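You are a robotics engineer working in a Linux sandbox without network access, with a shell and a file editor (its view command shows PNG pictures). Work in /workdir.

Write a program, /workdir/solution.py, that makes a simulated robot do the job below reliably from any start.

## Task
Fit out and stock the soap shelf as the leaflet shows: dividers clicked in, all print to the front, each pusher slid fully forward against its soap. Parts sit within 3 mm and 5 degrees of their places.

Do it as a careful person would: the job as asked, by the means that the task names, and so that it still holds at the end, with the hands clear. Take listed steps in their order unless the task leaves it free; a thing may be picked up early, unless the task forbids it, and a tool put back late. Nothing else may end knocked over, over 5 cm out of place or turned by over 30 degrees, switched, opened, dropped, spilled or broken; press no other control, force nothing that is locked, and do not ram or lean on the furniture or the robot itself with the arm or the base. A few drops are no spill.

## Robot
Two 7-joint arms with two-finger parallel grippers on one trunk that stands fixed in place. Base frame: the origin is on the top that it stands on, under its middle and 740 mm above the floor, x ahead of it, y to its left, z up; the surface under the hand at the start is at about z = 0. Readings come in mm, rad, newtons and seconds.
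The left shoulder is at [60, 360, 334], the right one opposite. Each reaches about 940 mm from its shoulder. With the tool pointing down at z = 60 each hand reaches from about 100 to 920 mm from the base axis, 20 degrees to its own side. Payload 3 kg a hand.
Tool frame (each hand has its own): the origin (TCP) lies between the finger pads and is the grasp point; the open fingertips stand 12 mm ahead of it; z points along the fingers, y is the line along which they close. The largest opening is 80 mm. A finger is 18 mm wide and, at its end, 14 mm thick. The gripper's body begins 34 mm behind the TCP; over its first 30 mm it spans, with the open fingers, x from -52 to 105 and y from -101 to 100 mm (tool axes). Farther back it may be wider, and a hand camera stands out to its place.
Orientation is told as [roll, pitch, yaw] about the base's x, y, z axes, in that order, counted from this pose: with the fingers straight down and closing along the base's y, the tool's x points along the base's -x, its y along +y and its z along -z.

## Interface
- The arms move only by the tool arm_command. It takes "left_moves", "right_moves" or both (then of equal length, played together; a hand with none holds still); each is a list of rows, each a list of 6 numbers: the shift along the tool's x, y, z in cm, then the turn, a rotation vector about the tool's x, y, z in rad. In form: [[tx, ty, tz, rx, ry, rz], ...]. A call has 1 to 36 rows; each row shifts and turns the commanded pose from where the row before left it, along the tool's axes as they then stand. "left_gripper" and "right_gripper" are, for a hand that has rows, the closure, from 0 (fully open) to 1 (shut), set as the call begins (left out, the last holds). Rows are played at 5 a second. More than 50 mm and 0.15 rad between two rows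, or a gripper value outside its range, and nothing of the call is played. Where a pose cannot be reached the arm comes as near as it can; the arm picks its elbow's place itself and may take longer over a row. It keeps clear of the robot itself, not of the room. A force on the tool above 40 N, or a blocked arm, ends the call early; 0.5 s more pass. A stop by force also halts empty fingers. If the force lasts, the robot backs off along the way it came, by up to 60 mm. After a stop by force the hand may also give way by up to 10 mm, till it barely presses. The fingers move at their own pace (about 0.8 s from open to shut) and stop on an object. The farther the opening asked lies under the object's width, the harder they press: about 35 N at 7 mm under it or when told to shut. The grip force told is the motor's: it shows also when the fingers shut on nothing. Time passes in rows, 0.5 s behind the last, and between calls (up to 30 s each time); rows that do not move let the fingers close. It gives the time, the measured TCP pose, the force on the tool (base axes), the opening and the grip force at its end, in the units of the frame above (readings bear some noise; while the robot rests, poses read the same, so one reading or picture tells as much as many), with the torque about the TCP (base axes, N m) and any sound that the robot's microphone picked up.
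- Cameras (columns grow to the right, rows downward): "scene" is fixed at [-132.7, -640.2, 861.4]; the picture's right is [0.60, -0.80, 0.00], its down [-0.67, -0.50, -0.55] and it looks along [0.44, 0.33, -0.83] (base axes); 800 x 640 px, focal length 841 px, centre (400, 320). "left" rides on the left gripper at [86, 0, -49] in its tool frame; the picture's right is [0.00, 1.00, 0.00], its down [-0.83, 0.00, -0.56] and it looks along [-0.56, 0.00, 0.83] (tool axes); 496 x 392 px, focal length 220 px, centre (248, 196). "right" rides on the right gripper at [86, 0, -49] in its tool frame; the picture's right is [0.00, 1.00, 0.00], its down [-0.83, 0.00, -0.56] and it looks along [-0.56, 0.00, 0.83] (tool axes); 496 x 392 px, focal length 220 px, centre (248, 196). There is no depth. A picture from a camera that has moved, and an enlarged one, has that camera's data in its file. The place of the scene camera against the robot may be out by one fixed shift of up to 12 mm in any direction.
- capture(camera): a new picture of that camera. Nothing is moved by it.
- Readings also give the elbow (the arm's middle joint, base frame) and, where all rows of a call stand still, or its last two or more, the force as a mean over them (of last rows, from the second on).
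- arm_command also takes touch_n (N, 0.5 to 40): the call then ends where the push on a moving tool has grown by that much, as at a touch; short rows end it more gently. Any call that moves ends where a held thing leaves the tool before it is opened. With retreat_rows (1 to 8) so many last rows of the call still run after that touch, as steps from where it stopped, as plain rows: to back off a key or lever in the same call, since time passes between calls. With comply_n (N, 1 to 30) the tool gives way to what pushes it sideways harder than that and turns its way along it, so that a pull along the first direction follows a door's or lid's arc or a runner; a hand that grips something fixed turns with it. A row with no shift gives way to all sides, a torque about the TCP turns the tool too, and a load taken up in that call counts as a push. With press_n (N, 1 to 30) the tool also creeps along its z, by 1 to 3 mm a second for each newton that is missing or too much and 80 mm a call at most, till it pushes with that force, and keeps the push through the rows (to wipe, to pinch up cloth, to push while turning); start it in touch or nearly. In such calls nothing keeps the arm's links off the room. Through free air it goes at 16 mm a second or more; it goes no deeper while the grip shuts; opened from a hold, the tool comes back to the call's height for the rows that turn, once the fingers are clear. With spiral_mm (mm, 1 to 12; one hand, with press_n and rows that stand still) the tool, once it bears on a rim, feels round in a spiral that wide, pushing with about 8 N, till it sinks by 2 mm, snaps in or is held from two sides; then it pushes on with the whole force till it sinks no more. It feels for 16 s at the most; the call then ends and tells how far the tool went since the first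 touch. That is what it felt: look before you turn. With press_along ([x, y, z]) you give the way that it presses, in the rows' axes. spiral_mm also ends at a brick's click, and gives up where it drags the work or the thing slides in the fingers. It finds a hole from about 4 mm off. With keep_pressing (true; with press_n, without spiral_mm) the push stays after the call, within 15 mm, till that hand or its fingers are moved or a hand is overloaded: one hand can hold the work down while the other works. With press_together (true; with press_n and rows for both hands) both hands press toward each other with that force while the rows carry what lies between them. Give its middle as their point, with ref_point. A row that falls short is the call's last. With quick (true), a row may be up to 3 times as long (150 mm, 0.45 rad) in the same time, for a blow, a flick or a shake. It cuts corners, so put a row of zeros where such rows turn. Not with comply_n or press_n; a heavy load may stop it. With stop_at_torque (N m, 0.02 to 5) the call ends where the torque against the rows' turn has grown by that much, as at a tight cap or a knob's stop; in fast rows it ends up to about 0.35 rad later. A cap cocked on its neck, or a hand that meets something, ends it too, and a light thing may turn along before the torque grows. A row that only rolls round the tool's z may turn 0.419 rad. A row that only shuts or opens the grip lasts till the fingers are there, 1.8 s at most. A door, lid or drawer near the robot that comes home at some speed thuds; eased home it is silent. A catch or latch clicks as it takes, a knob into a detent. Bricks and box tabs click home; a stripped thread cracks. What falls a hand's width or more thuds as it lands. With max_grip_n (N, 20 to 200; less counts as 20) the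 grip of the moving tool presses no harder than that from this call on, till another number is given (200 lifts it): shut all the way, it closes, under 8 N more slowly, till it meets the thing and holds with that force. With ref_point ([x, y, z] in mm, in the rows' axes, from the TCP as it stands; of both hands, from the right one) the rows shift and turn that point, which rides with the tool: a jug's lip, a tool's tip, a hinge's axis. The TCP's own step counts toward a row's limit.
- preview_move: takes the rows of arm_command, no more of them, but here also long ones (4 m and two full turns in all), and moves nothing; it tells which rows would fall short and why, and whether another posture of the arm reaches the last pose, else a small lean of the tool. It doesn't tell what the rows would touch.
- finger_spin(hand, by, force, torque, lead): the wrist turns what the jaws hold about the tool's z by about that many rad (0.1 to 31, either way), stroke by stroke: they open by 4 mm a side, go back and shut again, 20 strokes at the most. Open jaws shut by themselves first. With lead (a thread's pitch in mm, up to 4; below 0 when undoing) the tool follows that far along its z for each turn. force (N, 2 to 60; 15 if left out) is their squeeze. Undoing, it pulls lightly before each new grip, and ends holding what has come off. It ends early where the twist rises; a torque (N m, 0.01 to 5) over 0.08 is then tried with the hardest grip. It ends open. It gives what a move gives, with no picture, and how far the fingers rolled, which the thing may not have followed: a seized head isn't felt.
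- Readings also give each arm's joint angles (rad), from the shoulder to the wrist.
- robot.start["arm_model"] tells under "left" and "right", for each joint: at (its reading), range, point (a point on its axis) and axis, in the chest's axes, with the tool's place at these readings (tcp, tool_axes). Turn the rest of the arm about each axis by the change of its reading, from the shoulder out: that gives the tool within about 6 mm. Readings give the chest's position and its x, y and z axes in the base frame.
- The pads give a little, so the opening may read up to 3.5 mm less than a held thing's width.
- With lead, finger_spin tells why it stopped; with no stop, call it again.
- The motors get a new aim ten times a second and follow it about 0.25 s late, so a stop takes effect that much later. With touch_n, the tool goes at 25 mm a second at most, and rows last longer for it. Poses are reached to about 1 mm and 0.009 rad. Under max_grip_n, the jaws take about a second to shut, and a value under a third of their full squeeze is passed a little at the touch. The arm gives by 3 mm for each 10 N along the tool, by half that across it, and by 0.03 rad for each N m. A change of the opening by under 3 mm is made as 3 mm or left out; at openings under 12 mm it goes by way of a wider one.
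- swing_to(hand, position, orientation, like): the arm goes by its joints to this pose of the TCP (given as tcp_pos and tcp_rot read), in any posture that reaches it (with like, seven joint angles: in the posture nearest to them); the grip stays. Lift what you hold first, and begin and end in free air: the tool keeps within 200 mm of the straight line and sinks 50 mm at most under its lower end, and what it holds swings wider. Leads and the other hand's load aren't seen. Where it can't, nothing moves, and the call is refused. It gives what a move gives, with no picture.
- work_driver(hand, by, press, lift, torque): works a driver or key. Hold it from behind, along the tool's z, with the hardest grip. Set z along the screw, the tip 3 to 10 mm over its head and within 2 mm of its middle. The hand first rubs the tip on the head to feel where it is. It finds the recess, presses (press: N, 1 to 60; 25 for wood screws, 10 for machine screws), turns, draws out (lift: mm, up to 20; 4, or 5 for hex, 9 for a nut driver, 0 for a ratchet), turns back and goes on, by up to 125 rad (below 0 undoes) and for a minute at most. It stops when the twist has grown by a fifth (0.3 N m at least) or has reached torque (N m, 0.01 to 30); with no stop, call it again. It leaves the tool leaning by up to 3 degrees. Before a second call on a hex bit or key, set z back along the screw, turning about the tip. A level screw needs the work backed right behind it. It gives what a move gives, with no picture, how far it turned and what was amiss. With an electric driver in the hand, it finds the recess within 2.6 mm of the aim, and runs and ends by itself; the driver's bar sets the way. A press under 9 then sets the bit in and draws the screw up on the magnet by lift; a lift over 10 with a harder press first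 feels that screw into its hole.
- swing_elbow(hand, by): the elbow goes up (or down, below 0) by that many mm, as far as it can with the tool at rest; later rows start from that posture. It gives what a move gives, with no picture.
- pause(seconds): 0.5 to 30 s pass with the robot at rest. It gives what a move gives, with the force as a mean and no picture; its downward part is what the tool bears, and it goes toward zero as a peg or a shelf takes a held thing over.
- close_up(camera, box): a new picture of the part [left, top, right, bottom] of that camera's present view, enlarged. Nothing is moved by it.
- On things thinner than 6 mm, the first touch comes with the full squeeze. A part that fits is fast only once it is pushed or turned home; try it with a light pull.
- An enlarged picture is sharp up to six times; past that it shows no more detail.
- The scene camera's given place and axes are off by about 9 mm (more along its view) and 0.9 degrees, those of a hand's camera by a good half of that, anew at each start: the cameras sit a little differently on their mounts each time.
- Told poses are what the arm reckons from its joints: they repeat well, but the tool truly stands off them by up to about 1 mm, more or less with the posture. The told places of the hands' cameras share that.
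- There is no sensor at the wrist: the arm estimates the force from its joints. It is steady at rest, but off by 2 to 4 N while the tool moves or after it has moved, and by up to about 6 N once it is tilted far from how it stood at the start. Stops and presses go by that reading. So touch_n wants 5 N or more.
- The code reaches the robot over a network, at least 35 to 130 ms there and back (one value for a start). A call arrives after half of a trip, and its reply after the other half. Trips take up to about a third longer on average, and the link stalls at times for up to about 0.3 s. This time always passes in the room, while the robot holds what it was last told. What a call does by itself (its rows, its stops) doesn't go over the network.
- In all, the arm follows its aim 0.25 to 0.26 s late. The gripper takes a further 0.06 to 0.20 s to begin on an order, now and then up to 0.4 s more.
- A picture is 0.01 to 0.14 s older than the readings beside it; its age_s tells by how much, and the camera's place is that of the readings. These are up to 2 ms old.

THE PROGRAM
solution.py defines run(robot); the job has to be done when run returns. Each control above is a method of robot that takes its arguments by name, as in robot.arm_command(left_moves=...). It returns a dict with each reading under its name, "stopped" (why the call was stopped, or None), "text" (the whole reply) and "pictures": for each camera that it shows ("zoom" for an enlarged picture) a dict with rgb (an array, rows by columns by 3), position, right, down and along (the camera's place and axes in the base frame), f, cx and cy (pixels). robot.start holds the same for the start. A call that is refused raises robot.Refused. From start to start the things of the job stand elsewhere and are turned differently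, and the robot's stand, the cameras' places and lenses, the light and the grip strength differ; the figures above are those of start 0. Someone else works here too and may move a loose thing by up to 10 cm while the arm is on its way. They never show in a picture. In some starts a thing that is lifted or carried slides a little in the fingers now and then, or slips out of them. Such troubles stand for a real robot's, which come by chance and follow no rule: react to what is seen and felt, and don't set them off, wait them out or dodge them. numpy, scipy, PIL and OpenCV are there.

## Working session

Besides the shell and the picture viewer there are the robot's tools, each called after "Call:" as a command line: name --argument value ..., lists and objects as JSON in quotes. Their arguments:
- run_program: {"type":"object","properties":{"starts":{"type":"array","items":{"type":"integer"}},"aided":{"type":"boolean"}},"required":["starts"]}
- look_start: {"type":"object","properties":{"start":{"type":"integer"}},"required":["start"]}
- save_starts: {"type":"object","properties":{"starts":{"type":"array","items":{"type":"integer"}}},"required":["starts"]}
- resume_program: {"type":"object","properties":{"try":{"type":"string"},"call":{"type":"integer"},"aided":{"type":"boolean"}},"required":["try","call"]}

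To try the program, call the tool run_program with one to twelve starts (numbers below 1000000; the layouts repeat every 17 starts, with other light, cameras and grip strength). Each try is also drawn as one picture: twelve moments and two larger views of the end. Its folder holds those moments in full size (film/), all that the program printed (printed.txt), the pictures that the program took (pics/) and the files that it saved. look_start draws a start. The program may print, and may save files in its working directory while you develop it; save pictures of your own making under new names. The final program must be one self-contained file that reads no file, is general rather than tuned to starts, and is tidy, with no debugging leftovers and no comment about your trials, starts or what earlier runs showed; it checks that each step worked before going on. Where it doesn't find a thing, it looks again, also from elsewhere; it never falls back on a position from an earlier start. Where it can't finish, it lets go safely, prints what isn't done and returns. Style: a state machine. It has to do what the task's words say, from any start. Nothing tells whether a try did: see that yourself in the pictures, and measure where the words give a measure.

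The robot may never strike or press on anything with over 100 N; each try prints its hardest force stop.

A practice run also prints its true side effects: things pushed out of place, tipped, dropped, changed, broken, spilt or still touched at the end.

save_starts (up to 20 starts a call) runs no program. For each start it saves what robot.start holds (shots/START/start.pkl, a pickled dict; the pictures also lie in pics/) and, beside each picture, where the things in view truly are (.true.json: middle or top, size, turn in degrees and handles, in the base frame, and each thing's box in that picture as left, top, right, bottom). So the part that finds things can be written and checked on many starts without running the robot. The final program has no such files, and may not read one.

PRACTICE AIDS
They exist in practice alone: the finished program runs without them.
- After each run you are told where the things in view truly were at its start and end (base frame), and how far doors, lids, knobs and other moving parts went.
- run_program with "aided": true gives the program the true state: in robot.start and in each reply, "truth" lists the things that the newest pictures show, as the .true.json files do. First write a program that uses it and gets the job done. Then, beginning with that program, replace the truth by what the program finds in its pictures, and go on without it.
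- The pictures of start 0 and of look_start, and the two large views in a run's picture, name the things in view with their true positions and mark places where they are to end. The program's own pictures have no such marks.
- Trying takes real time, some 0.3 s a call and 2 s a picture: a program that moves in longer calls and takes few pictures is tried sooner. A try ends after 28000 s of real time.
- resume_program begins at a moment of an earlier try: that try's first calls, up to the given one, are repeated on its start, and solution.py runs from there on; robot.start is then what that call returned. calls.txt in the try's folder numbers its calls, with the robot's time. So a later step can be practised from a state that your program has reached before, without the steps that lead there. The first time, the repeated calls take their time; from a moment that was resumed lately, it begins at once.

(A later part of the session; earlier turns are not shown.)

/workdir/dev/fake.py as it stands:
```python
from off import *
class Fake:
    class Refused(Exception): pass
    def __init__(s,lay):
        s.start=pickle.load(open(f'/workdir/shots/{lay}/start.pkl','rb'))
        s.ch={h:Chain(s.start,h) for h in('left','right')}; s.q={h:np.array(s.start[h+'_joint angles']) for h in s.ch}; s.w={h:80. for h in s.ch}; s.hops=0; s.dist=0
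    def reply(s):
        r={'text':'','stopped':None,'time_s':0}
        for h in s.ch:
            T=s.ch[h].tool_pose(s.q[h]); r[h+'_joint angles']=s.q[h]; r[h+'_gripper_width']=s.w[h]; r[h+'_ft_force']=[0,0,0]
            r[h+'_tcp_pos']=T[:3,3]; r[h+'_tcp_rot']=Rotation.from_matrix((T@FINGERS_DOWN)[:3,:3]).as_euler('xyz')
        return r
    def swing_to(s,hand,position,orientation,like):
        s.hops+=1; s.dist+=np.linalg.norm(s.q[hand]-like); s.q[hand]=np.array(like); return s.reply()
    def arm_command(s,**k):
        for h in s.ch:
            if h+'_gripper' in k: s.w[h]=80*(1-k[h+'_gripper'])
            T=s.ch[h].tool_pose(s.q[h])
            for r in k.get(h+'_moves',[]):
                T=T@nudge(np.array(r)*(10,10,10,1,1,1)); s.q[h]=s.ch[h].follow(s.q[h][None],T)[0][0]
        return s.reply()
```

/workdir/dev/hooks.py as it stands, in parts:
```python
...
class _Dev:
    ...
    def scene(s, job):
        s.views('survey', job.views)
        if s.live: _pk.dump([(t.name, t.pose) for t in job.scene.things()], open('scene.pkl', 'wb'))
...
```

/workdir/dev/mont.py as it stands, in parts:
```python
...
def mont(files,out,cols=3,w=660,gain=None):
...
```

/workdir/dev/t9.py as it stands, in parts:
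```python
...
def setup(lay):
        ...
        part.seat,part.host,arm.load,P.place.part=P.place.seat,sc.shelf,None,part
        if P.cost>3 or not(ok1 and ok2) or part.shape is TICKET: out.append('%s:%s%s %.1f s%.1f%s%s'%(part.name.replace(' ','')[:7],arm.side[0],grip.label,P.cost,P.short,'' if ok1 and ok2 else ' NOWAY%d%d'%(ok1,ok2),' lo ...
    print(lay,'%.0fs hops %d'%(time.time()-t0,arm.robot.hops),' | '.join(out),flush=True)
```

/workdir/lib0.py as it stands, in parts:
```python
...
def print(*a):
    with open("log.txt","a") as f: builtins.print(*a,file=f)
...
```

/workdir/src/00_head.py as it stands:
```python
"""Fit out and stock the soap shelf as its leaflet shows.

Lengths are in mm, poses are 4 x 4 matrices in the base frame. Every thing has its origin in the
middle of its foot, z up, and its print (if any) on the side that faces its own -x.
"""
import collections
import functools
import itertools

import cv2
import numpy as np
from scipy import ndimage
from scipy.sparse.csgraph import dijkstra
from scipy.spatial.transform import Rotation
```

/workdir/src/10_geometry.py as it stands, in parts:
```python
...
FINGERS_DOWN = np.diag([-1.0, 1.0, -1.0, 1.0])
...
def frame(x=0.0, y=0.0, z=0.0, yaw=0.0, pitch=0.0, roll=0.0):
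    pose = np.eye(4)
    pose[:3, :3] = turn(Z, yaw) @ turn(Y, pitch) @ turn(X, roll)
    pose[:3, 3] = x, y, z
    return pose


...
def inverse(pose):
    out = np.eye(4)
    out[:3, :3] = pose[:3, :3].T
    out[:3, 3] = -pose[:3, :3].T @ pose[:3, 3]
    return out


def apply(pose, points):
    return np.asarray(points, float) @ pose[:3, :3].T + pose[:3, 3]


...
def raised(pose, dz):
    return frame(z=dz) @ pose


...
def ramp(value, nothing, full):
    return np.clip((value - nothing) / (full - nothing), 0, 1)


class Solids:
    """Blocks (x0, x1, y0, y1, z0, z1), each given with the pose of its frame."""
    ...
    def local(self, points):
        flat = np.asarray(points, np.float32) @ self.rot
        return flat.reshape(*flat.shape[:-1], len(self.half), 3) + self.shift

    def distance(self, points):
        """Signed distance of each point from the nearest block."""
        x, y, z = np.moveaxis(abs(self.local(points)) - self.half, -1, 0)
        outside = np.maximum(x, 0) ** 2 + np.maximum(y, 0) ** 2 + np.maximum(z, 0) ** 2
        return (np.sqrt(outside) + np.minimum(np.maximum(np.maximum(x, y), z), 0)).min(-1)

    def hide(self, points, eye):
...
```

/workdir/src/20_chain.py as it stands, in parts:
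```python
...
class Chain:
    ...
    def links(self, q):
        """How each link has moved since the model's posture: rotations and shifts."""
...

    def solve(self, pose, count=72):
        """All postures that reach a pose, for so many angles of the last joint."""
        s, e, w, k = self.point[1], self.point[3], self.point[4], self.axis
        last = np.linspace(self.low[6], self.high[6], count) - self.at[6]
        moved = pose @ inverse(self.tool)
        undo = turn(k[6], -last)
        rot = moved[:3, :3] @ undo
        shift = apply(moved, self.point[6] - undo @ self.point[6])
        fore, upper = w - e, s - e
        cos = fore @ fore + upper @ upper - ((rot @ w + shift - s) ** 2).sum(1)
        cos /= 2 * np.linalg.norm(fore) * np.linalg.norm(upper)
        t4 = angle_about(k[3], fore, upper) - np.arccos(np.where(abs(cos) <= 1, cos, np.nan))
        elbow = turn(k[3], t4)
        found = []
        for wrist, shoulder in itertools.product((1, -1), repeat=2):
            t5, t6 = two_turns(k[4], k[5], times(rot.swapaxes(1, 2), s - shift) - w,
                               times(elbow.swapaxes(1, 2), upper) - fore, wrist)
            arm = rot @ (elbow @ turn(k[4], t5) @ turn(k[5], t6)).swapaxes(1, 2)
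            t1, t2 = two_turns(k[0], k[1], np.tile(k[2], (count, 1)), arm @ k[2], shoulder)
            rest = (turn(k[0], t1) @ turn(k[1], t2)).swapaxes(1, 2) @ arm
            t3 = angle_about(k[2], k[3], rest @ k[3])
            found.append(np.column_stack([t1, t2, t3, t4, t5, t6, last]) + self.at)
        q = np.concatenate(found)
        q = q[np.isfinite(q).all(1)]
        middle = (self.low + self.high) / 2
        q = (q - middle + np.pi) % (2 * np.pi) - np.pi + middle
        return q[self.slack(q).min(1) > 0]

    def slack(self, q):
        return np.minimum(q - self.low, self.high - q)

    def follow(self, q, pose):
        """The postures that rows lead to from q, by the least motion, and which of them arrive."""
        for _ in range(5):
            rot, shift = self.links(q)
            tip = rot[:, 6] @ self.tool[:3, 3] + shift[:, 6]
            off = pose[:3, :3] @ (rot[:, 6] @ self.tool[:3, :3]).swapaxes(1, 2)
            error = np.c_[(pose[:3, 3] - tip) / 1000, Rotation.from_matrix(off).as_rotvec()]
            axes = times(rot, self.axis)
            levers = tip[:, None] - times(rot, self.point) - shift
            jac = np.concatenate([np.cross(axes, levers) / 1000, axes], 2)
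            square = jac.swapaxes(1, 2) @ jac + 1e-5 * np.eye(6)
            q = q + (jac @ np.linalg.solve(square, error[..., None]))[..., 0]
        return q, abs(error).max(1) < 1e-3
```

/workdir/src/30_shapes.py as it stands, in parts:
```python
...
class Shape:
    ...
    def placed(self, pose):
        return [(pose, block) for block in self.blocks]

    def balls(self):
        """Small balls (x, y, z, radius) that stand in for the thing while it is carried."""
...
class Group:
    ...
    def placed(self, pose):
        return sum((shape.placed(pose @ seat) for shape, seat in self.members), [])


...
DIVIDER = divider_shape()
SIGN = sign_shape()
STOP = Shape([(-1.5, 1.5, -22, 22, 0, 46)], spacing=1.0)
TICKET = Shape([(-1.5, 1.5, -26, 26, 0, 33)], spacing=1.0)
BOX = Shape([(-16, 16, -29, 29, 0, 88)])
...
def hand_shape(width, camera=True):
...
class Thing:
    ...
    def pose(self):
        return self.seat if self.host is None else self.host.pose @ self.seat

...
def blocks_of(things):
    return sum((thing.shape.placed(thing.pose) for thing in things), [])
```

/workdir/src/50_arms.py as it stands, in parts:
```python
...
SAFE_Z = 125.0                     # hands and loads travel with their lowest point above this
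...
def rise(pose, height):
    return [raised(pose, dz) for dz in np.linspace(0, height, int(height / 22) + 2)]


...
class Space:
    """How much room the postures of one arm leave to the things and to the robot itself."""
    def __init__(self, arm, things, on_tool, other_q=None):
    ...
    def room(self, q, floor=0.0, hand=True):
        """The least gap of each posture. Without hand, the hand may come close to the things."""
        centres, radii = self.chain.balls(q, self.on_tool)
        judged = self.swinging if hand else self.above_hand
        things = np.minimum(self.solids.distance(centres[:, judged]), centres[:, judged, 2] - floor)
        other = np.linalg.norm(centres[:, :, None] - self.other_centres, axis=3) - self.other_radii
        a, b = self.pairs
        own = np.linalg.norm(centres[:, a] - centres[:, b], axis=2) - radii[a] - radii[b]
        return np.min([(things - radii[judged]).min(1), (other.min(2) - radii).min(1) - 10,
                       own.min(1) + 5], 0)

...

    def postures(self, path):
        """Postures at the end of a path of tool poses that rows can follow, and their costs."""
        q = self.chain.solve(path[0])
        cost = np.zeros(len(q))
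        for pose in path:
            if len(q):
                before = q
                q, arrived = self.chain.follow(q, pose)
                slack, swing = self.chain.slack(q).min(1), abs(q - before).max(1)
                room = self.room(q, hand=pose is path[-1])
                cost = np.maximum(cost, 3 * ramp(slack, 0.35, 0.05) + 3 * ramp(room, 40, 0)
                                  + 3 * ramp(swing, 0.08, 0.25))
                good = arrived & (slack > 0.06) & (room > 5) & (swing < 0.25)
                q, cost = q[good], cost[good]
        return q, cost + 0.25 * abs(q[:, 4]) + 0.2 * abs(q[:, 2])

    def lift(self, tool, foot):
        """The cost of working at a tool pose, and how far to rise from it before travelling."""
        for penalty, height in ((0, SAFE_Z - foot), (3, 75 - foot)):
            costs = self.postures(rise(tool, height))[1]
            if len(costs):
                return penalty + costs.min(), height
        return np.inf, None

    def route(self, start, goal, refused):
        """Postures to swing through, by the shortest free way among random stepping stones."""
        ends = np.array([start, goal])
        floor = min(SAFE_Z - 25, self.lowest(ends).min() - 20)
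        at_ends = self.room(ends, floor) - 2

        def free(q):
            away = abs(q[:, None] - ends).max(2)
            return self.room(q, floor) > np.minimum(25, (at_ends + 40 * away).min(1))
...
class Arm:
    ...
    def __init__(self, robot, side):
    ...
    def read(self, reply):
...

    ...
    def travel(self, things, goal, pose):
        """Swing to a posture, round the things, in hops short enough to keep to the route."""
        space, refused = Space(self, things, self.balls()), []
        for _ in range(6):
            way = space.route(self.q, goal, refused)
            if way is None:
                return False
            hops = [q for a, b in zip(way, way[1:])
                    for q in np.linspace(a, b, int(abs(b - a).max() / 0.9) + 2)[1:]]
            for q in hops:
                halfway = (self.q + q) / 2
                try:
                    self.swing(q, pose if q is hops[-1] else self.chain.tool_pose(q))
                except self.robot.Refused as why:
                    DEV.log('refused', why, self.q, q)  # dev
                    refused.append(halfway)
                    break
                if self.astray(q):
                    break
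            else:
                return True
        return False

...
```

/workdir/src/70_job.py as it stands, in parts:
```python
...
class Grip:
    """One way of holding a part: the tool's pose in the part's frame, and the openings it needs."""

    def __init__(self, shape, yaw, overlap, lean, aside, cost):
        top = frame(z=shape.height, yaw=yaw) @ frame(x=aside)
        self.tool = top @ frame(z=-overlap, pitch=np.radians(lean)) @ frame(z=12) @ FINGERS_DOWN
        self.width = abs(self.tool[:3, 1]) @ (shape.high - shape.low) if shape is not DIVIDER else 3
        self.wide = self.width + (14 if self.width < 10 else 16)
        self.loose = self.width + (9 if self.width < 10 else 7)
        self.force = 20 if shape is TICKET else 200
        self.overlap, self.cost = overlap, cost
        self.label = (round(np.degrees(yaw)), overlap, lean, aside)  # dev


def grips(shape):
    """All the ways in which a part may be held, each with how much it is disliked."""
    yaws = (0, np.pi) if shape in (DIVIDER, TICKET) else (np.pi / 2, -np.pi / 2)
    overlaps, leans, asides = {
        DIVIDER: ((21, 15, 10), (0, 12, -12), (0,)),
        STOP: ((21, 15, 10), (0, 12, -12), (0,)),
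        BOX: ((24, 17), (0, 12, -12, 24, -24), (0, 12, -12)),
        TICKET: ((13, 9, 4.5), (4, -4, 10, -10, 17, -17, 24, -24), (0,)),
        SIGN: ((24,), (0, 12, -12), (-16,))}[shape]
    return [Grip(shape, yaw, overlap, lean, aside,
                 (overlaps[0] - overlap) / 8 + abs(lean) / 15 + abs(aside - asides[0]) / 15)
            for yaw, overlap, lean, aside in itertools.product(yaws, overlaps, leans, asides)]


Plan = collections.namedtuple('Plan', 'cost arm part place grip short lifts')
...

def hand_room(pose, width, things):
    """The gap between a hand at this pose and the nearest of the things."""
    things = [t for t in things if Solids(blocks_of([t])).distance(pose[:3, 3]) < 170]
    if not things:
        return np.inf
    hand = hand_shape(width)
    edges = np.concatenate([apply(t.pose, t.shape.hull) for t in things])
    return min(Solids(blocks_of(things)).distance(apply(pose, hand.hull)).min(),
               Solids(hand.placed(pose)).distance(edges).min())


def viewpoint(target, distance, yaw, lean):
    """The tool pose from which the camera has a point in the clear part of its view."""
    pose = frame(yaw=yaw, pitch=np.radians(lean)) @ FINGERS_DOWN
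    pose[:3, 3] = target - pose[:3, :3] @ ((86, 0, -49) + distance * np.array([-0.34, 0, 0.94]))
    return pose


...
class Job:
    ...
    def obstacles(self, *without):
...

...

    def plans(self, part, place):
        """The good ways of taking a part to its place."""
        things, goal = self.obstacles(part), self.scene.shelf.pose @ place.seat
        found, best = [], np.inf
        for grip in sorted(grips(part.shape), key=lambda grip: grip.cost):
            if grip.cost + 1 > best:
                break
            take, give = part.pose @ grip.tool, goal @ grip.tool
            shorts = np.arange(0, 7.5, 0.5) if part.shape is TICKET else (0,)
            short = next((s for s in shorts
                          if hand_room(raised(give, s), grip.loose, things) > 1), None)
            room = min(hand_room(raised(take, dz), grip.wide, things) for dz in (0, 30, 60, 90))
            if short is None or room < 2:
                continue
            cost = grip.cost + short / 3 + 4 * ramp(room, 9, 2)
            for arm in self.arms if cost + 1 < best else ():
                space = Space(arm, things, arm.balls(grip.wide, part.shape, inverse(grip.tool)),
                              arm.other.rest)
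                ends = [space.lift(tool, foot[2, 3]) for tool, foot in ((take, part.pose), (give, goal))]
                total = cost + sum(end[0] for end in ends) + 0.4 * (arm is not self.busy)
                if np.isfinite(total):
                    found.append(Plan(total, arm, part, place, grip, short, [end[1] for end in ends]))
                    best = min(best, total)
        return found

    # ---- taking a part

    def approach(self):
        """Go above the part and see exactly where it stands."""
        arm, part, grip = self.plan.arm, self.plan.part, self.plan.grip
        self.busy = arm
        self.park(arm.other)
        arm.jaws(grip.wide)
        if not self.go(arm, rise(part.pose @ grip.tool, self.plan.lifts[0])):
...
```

```bash
cd /workdir/dev; cat > t10.py <<'E'
from t9 import *
def why(job,arm,part,grip,tool,h):
    things=job.obstacles(part); sp=Space(arm,things,arm.balls(grip.wide,part.shape,inverse(grip.tool)),arm.other.rest)
    path=rise(tool,h); q=sp.chain.solve(path[0],144); n=len(q)
    if not n: return 'no IK'
    sl=np.full(n,9.);ro=np.full(n,999.);sw=np.zeros(n);ok=np.ones(n,bool)
    for p in path:
        b=q; q,a=sp.chain.follow(q,p); ok&=a; sl=np.minimum(sl,sp.chain.slack(q).min(1)); sw=np.maximum(sw,abs(q-b).max(1)); ro=np.minimum(ro,sp.room(q,hand=p is path[-1]))
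    m=np.min([(sl-.06)/.2,(ro-5)/30,(.25-sw)/.1],0)-10*~ok; k=m.argmax()
    c,r=sp.chain.balls(q[k][None],sp.on_tool); d=sp.solids.distance(c[0])-r; d[:4]=999
    a,b=sp.pairs; own=np.linalg.norm(c[0,a]-c[0,b],axis=1)-r[a]-r[b]; o=(np.linalg.norm(c[0][:,None]-sp.other_centres,axis=2)-sp.other_radii-r[:,None])
    return 'n%d ok%d slack %.2f(j%d) room %.0f swing %.2f %s things %.0f(b%d) own %.0f(%d,%d) other %.0f%s'%(n,ok[k],sl[k],sp.chain.slack(q[k]).argmin()+1,ro[k],sw[k],q[k].round(1),d.min(),d.argmin(),own.min(),a[own.argmin()],b[own.argmin()],o.min(),tuple(int(i) for i in np.unravel_index(o.argmin(),o.shape)))
if __name__=='__main__':
  for lay,name,xy,pl,labels in[(14,'divider',(288,-227),(0,3),[(0,10,0,0)]),(13,'front stop',(443,-326),(1,2),[(90,15,0,0)]),(1,'ocean ticket',(249,-457),(5,1),[(0,9,-10,0),(180,9,10,0)]),(8,'lemon soap',(235,368),(3,1),[(90,17,0,0),(-90,17,0,0)])]:
    job=setup(lay); sc=job.scene; part=min([p for p in sc.parts if p.name==name],key=lambda p:np.linalg.norm(p.pose[:2,3]-xy)); place=job.steps[pl[0]][pl[1]]
    for g in grips(part.shape):
        if g.label in labels:
            th=job.obstacles(part); print(lay,name,g.label,'hand',[round(float(hand_room(raised(part.pose@g.tool,dz),g.wide,th))) for dz in (0,30)],hand_room(sc.shelf.pose@place.seat@g.tool,g.loose,th))
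            for arm in job.arms:
                print('  ',arm.side,'take',why(job,arm,part,g,part.pose@g.tool,120)); print('  ',arm.side,'give',why(job,arm,part,g,sc.shelf.pose@place.seat@g.tool,113))
E
python3 t10.py
```

```text
14 divider (0, 10, 0, 0) hand [12, 23] 27.5
   left take n60 ok1 slack 0.52(j7) room 60 swing 0.03 [ 0.3  0.7  1.   1.9 -0.7  1.   1.5] things 73(b33) own 316(21,8) other 70(22, 2)
   left give n72 ok1 slack 0.62(j4) room 41 swing 0.08 [-0.9 -0.4  1.8  2.4  0.6  0.8  0.5] things 41(b42) own 294(21,0) other 194(8, 6)
   right take n132 ok1 slack 0.02(j4) room 15 swing 0.09 [ 2.6  1.6 -1.8  3.   1.4  1.7 -0.2] things 16(b8) own 72(22,0) other 241(8, 5)
   right give n86 ok1 slack 0.45(j4) room 41 swing 0.11 [-0.6 -0.6  1.5  2.6  0.8  0.8  0.2] things 41(b42) own 221(22,2) other 195(10, 7)
13 front stop (90, 15, 0, 0) hand [-10, -1] 16.0
   left take n19 ok1 slack 0.39(j7) room 52 swing 0.04 [-2.4 -1.1 -2.4  0.9 -0.7  1.3 -3.3] things 52(b17) own 316(25,8) other 184(21, 2)
   left give n65 ok1 slack 0.51(j4) room 97 swing 0.07 [-0.6  0.8  1.6  2.5 -1.1  1.  -2.9] things 97(b30) own 256(15,0) other 190(22, 2)
   right take n126 ok1 slack 0.36(j4) room 52 swing 0.09 [ 1.9  0.9 -1.7  2.7  1.1  1.  -2.4] things 52(b17) own 174(21,0) other 184(6, 7)
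   right give n108 ok1 slack 0.42(j4) room 97 swing 0.08 [-0.7  0.8  1.7  2.6 -1.1  1.   0.2] things 97(b30) own 188(22,2) other 263(15, 0)
1 ocean ticket (0, 9, -10, 0) hand [4, 26] 11.437168
   left take no IK
   left give n71 ok1 slack 0.62(j4) room 84 swing 0.05 [ 1.9  0.2 -0.6  2.4 -0.1  0.5  1.4] things 99(b30) own 318(21,2) other 94(25, 2)
   right take n118 ok1 slack 0.02(j6) room 5 swing 0.22 [ 0.6 -0.6 -0.9  2.9  2.4 -0.5 -2.9] things 34(b22) own 17(15,0) other 447(2, 5)
   right give n210 ok1 slack 0.07(j4) room 9 swing 0.08 [-0.  -1.6  1.5  3.   1.5  1.4  0.2] things 25(b11) own 115(25,2) other 239(11, 5)
1 ocean ticket (180, 9, 10, 0) hand [10, 39] 11.437168
   left take no IK
   left give n80 ok1 slack 0.64(j4) room 96 swing 0.05 [ 0.9  0.1  0.3  2.4 -0.4  0.6 -1.6] things 99(b30) own 288(25,8) other 107(21, 2)
   right take n118 ok1 slack 0.02(j6) room 6 swing 0.20 [-2.5  0.6  2.2  3.   2.3 -0.6  0.3] things 70(b25) own 16(15,2) other 448(0, 5)
   right give n221 ok1 slack 0.07(j4) room 37 swing 0.08 [ 2.1 -1.4 -1.4  3.  -1.5  1.5 -1.2] things 92(b4) own 109(21,0) other 298(25, 0)
8 lemon soap (90, 17, 0, 0) hand [26, 27] 13.041843
   left take n100 ok1 slack -0.22(j6) room 2 swing 0.39 [-1.1 -0.6  0.7  2.9 -2.6 -0.8 -0.1] things 44(b17) own 11(25,0) other 258(7, 6)
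   left give n50 ok1 slack 0.42(j7) room 54 swing 0.07 [-0.5  0.6  1.5  2.3 -0.8  1.  -3.2] things 54(b42) own 308(21,0) other 210(22, 2)
   right take n41 ok1 slack 0.26(j1) room -40 swing 0.03 [-2.5 -1.3 -1.7  1.2 -1.3  1.5 -2.1] things 44(b17) own 269(21,8) other -1(12, 0)
   right give n79 ok1 slack 0.42(j4) room 54 swing 0.07 [ 2.2 -0.9 -1.4  2.5 -1.   1.1 -0. ] things 54(b42) own 210(22,0) other 316(21, 0)
8 lemon soap (-90, 17, 0, 0) hand [19, 21] 13.041843
   left take n90 ok1 slack -0.22(j6) room 2 swing 0.39 [ 1.  -0.6 -0.7  2.9  2.6 -0.8 -1.6] things 29(b22) own 5(21,2) other 436(12, 6)
   left give n68 ok1 slack 0.46(j4) room 54 swing 0.08 [-1.2 -0.1  2.1  2.4  0.1  0.7 -0.7] things 54(b42) own 284(22,0) other 222(25, 2)
   right take n41 ok1 slack 0.36(j1) room -42 swing 0.03 [-2.5 -1.2 -1.9  1.2 -1.1  1.5  1. ] things 29(b22) own 274(25,8) other -7(22, 0)
   right give n61 ok1 slack 0.40(j7) room 54 swing 0.08 [ 2.2 -0.8 -1.4  2.5 -1.   1.1 -3.2] things 54(b42) own 222(25,0) other 279(22, 0)
```

```bash
cd /workdir/dev; cat > t11.py <<'E'
from t9 import *
from scipy.spatial import ConvexHull
ims=[]
for lay in range(17):
    job=setup(lay); im=Image.new('RGB',(700,370),'white'); d=ImageDraw.Draw(im); U=lambda p:(350-p[1]/2,350-p[0]/2)
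    for t in job.scene.things():
        if t.name in('wall','boom'): continue
        col={'rose':'magenta','lemon':'olive','ocean':'blue'}.get(t.flavour,'red' if t.name=='sign' else 'black')
        for b in t.shape.blocks:
            c=apply(t.pose,np.array(list(itertools.product(*np.reshape(b,(3,2))))))[:,:2]; h=ConvexHull(c); d.polygon([U(p) for p in c[h.vertices]],outline=col)
    d.text((5,5),'L%d'%lay,fill='red'); ims.append(im)
mont([ims[k] for k in(4,5,6,9,10,12,13,14,16)],'../v/a.png',3,640)
E
python3 t11.py
```

```text
(no output)
```

View /workdir/v/a.png

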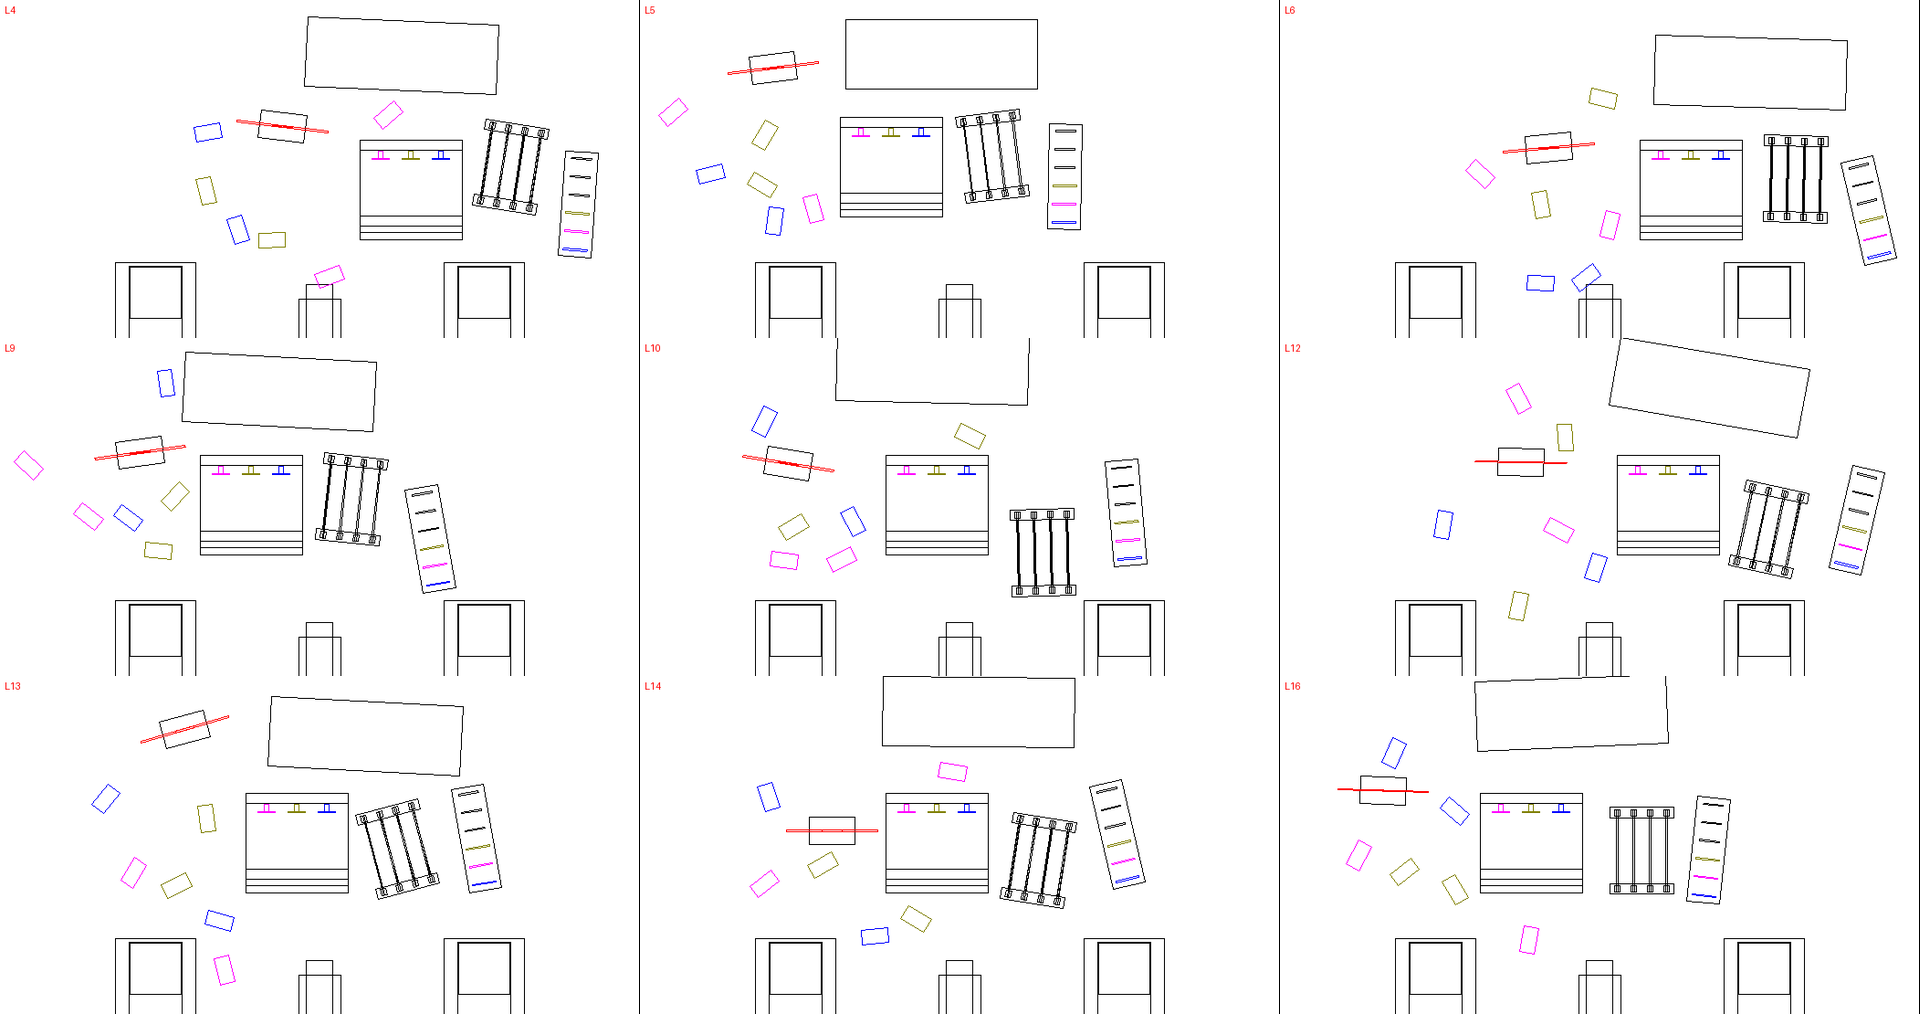

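```bash
cd /workdir; python3 - <<'E'
s=open('src/20_chain.py').read()
s=s.replace("def solve(self, pose, count=72):","def solve(self, pose, count=120):")
s=s.replace("""        for _ in range(5):
            rot, shift = self.links(q)
            tip""","""        for _ in range(6):
            rot, shift = self.links(q)
            tip""")
s=s.replace("""Rotation.from_matrix(off).as_rotvec()]
""","""(off - off.swapaxes(1, 2))[:, (2, 0, 1), (1, 2, 0)] / 2]
            if abs(error).max() < 2e-4:
                break
""")
open('src/20_chain.py','w').write(s)

s=open('src/50_arms.py').read()
a=s.index("    def postures(self, path):"); b=s.index("    def route(self")
s=s[:a]+'''    def postures(self, path):
        """Postures at the end of a path of tool poses that rows can follow, and their costs."""
        q = self.chain.solve(path[0])
        cost = np.zeros(len(q))
        for k, pose in enumerate(path):
            if len(q):
                before = q
                q, arrived = self.chain.follow(q, pose)
                slack, swing = self.chain.slack(q).min(1), abs(q - before).max(1)
                last = k == len(path) - 1
                room = self.room(q, hand=last) if last or k % 3 == 0 else np.full(len(q), 99)
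                cost = np.maximum(cost, 3 * ramp(slack, 0.25, 0.03) + 3 * ramp(room, 30, 0)
                                  + 3 * ramp(swing, 0.1, 0.3))
                good = arrived & (slack > 0.03) & (room > 3) & (swing < 0.3)
                q, cost = q[good], cost[good]
        return q, cost + 0.25 * abs(q[:, 4]) + 0.2 * abs(q[:, 2])

    def lift(self, tool, foot, rim):
        """The cost of working at a tool pose, and how far to rise from it before travelling."""
        best = np.inf, None
        for penalty, height in ((0, SAFE_Z), (2, rim + 50), (3.5, rim + 20)):
            if penalty < best[0] and len(self.chain.solve(tool)):
                cost = penalty + self.postures(rise(tool, height - foot))[1].min(initial=np.inf)
                best = min(best, (cost, height - foot), key=lambda option: option[0])
        return best

'''+s[b:]
s=s.replace('''        other = np.linalg.norm(centres[:, :, None] - self.other_centres, axis=3) - self.other_radii
''','''        other = cdist(centres.reshape(-1, 3), self.other_centres) - self.other_radii
        other = other.min(1).reshape(len(q), -1)
''')
s=s.replace("(other.min(2) - radii).min(1) - 10,","(other - radii).min(1) - 5,")
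open('src/50_arms.py','w').write(s)
s=open('src/00_head.py').read()
s=s.replace("from scipy.spatial.transform","from scipy.spatial.distance import cdist\nfrom scipy.spatial.transform")
open('src/00_head.py','w').write(s)

s=open('src/70_job.py').read()
a=s.index("def grips(shape):"); b=s.index("Plan = ")
s=s[:a]+'''@functools.cache
def grips(shape):
    """All the ways in which a part may be held, the best liked first."""
    yaws, overlaps, leans, asides = {
        DIVIDER: ((0, 180), (21, 15, 10), (12, 24), (25, 45)),
        STOP: ((90, -90), (21, 15, 10), (12, 24, 36), (10,)),
        BOX: ((90, -90, 0, 180), (24, 17), (12, 24, 36), (12,)),
        TICKET: ((0, 180), (13, 9, 4.5), (4, 10, 17, 24), ()),
        SIGN: ((90, -90), (24,), (12, 24), (16, 35))}[shape]
    leans, asides = ((0, *values, *np.negative(values)) for values in (leans, asides))
    every = [Grip(shape, *choice) for choice in itertools.product(yaws, overlaps, leans, asides)]
    for grip in every:
        grip.cost = ((overlaps[0] - grip.overlap) / 8 + abs(grip.lean) / 18 + abs(grip.aside) / 12
                     + 2 * (grip.width > 55))
    return sorted((grip for grip in every if grip.width < 55 or not grip.aside),
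                  key=lambda grip: grip.cost)


'''+s[b:]
a=s.index("    def __init__(self, shape, yaw, overlap, lean, aside, cost):"); b=s.index("@functools.cache\ndef grips")
s=s[:a]+'''    def __init__(self, shape, yaw, overlap, lean, aside):
        self.yaw, self.overlap, self.lean, self.aside, self.cost = yaw, overlap, lean, aside, 0.0
        top = frame(z=shape.height - overlap, yaw=np.radians(yaw)) @ frame(x=aside)
        self.tool = top @ frame(pitch=np.radians(lean)) @ frame(z=12) @ FINGERS_DOWN
        self.width = 3 if shape is DIVIDER else round(abs(self.tool[:3, 1]) @ (shape.high - shape.low))
        self.wide = self.width + (14 if self.width < 10 else 16)
        self.loose = self.width + (9 if self.width < 10 else 7)
        self.force = 20 if shape is TICKET else 200
        self.label = tuple(float(v) if v % 1 else int(v) for v in (yaw, overlap, lean, aside))  # dev


'''+s[b:]
a=s.index("    def plans(self, part, place):"); b=s.index("    # ---- taking a part")
s=s[:a]+'''    def plans(self, part, place):
        """The good ways of taking a part to a place."""
        things, goal = self.obstacles(part), self.scene.shelf.pose @ place.seat
        rims = part.host.shape.height if part.host else 0, place.rim
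        found, best, tried = [], np.inf, {}
        for grip in grips(part.shape):
            if grip.cost + 1 > best:
                break
            take, give = part.pose @ grip.tool, goal @ grip.tool
            arms = [arm for arm in self.arms
                    if grip.cost + tried.get((arm, grip.yaw, grip.lean), 0) < best + 0.5]
            room = hand_room(take, grip.wide, things, (0, 25, 50, 75)) if arms else 0
            shorts = np.arange(0, 6.6, 0.5) if part.shape is TICKET else (0,)
            short = next((s for s in shorts if room > 2
                          and hand_room(give, grip.loose, things, (s, 30, 60)) > 1), None)
            if short is None:
                continue
            cost = grip.cost + short / 3 + 4 * ramp(room, 9, 2)
            for arm in arms if cost + 1 < best else ():
                space = Space(arm, things, arm.balls(grip.wide, part.shape, inverse(grip.tool)),
                              arm.other.rest)
                effort, lifts = 0.4 * (arm is not self.busy), []
                for tool, foot, rim in zip((take, give), (part.pose, goal), rims):
                    if np.isfinite(effort):
                        more, height = space.lift(tool, foot[2, 3], rim)
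                        effort, lifts = effort + more, lifts + [height]
                tried[arm, grip.yaw, grip.lean] = effort
                if cost + effort < best:
                    best = cost + effort
                    found.append(Plan(best, arm, part, place, grip, short, lifts))
        return found

'''+s[b:]
a=s.index("def hand_room("); b=s.index("def viewpoint(")
s=s[:a]+'''def hand_room(pose, width, things, heights=(0,)):
    """The gap between the things and a hand that stands at these heights above a pose."""
    hand, lifts = hand_shape(width), np.outer(heights, Z)[:, None]
    reach = np.linalg.norm(apply(pose, hand.corners)[:, :2] - pose[:2, 3], axis=1).max() + 15
    blocks = blocks_of(things)
    close = Solids(blocks).gaps(pose[:3, 3] + 50 * Z) < reach + 30
    if not close.any():
        return np.inf
    solids = Solids([block for block, near in zip(blocks, close) if near])
    edges = np.concatenate([apply(t.pose, t.shape.hull) for t in things])
    edges = edges[(np.linalg.norm(edges[:, :2] - pose[:2, 3], axis=1) < reach)]
    return min(solids.distance(apply(pose, hand.hull) + lifts).min(),
               Solids(hand.placed(pose)).distance(edges - lifts).min(initial=np.inf))


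'''+s[b:]
open('src/70_job.py','w').write(s)

s=open('src/10_geometry.py').read()
s=s.replace('''    def distance(self, points):
        """Signed distance of each point from the nearest block."""
        x, y, z = np.moveaxis(abs(self.local(points)) - self.half, -1, 0)
        outside = np.maximum(x, 0) ** 2 + np.maximum(y, 0) ** 2 + np.maximum(z, 0) ** 2
        return (np.sqrt(outside) + np.minimum(np.maximum(np.maximum(x, y), z), 0)).min(-1)
''','''    def gaps(self, points):
        """Signed distance of each point from each block."""
        x, y, z = np.moveaxis(abs(self.local(points)) - self.half, -1, 0)
        outside = np.maximum(x, 0) ** 2 + np.maximum(y, 0) ** 2 + np.maximum(z, 0) ** 2
        return np.sqrt(outside) + np.minimum(np.maximum(np.maximum(x, y), z), 0)

    def distance(self, points):
        return self.gaps(points).min(-1)
''')
open('src/10_geometry.py','w').write(s)
E
cd dev; sed -i 's/if P.cost>3 or not(ok1 and ok2) or part.shape is TICKET/if P.cost>7 or not(ok1 and ok2)/; s/'"'"' low'"'"' if min(P.lifts)<90 else '"'"''"'"'/'"'"' low%s'"'"'%np.int_(P.lifts).tolist() if min(P.lifts)<105 else '"'"''"'"'/' t9.py; export OMP_NUM_THREADS=1 OPENBLAS_NUM_THREADS=1; (python3 t9.py 0 1 2 3 4 5 6 7 8 > /tmp/a.txt 2>&1 &  python3 t9.py 9 10 11 12 13 14 15 16 > /tmp/b.txt 2>&1; wait); cat /tmp/a.txt /tmp/b.txt
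```

```text
0 14s hops 122 rosetic:r(180, 9, 17, 0) 7.1 s0.0 low[62, 113] | oceanti:r(180, 9, 10, 0) 7.8 s1.0 | lemonti:r(180, 4.5, 24, 0) 8.0 s6.0
1 12s hops 114 oceanti:r(180, 9, 10, 0) 12.4 s1.0 low[32, 113] | lemonti:r(180, 4.5, 17, 0) 8.4 s6.0
2 15s hops 127 oceanti:r(0, 9, -10, 0) 7.4 s0.0 low[62, 113] | lemonti:r(180, 4.5, 24, 0) 9.0 s6.0
3 16s hops 121 oceanti:r(0, 9, -10, 0) 7.6 s0.0 low[62, 113] | lemonti:r(180, 4.5, 24, 0) 8.6 s6.0
4 32s hops 137 frontst:r(90, 15, 36, 0) 7.2 s0.0 | rosetic:r(0, 9, -10, 0) 7.3 s0.0 low[62, 113] | FAIL no grip serves for the ocean ticket | [ 153. -560.] | lemonti:r(0, 4.5, -10, 0) 14.5 s6.0 low[121, 61]
5 16s hops 91 
6 31s hops 108 frontst:r(90, 10, 24, 0) 7.6 s0.0 | frontst:r(90, 15, 36, 0) 7.6 s0.0 | FAIL no grip serves for the second ocean soap | [92. 29.] | rosetic:r(0, 9, -10, 0) 7.8 s0.0 low[62, 113] | FAIL no grip serves for the ocean ticket | [ 141. -613.] | lemonti:r(0, 4.5, -10, 0) 14.9 s6.0 low[121, 61]
7 16s hops 118 oceanti:r(0, 9, -10, 0) 10.4 s0.0 low[62, 113] | lemonti:r(0, 4.5, -10, 0) 9.5 s6.0
8 14s hops 110 lemonso:l(-90, 17, 0, 0) 10.1 s0.0 low[50, 108] | oceanti:r(0, 9, -10, 0) 10.0 s0.0
9 22s hops 104 lemonso:l(-90, 17, 12, 0) 8.6 s0.0 low[50, 108] | rosetic:r(180, 4.5, 4, 0) 15.0 s3.5 low[32, 113] | FAIL no grip serves for the ocean ticket | [ 162. -260.] | lemonti:r(180, 4.5, 10, 0) 9.3 s6.0
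10 10s hops 108 FAIL no grip serves for the second rose soap | [213. 384.] | oceanti:r(180, 4.5, 4, 0) 9.7 s3.5 low[62, 113]
11 16s hops 108 oceanti:r(0, 9, -10, 0) 9.8 s0.0 | lemonti:r(180, 4.5, 10, 0) 7.0 s6.0
12 19s hops 117 oceanti:r(0, 9, -10, 0) 7.8 s0.0 | lemonti:r(0, 4.5, -24, 0) 9.1 s6.0
13 13s hops 111 
14 18s hops 101 FAIL no grip serves for the second lemon soap | [286. 299.]
15 11s hops 110 
16 17s hops 98 
```

```bash
cd /workdir && wc -l src/*.py dev/*.py && cat build.py
```

```text
   16 src/00_head.py
  113 src/10_geometry.py
  119 src/20_chain.py
  158 src/30_shapes.py
  351 src/40_vision.py
  229 src/50_arms.py
  133 src/60_scene.py
  426 src/70_job.py
    5 src/90_run.py
   21 dev/fake.py
   49 dev/hooks.py
   19 dev/meas.py
   18 dev/mont.py
   29 dev/off.py
    7 dev/show.py
    8 dev/t1.py
   20 dev/t10.py
   12 dev/t11.py
   51 dev/t2.py
   20 dev/t3.py
   35 dev/t4.py
    7 dev/t5.py
   13 dev/t6.py
    4 dev/t7.py
   34 dev/t8.py
   40 dev/t9.py
 1937 total
import glob,sys,re
final=len(sys.argv)>1 and sys.argv[1]=='final'
parts=[open(f).read() for f in sorted(glob.glob('/workdir/src/*.py'))]
if final:
    s=''.join(l for l in ''.join(parts).splitlines(True) if not l.rstrip().endswith('# dev'))
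else:
    s=''.join(parts)+open('/workdir/dev/hooks.py').read()+'\n'+'\n'.join(sys.argv[1:])+'\n'
compile(s,'solution.py','exec'); open('/workdir/solution.py','w').write(s); print(len(s.splitlines()),'lines')
```

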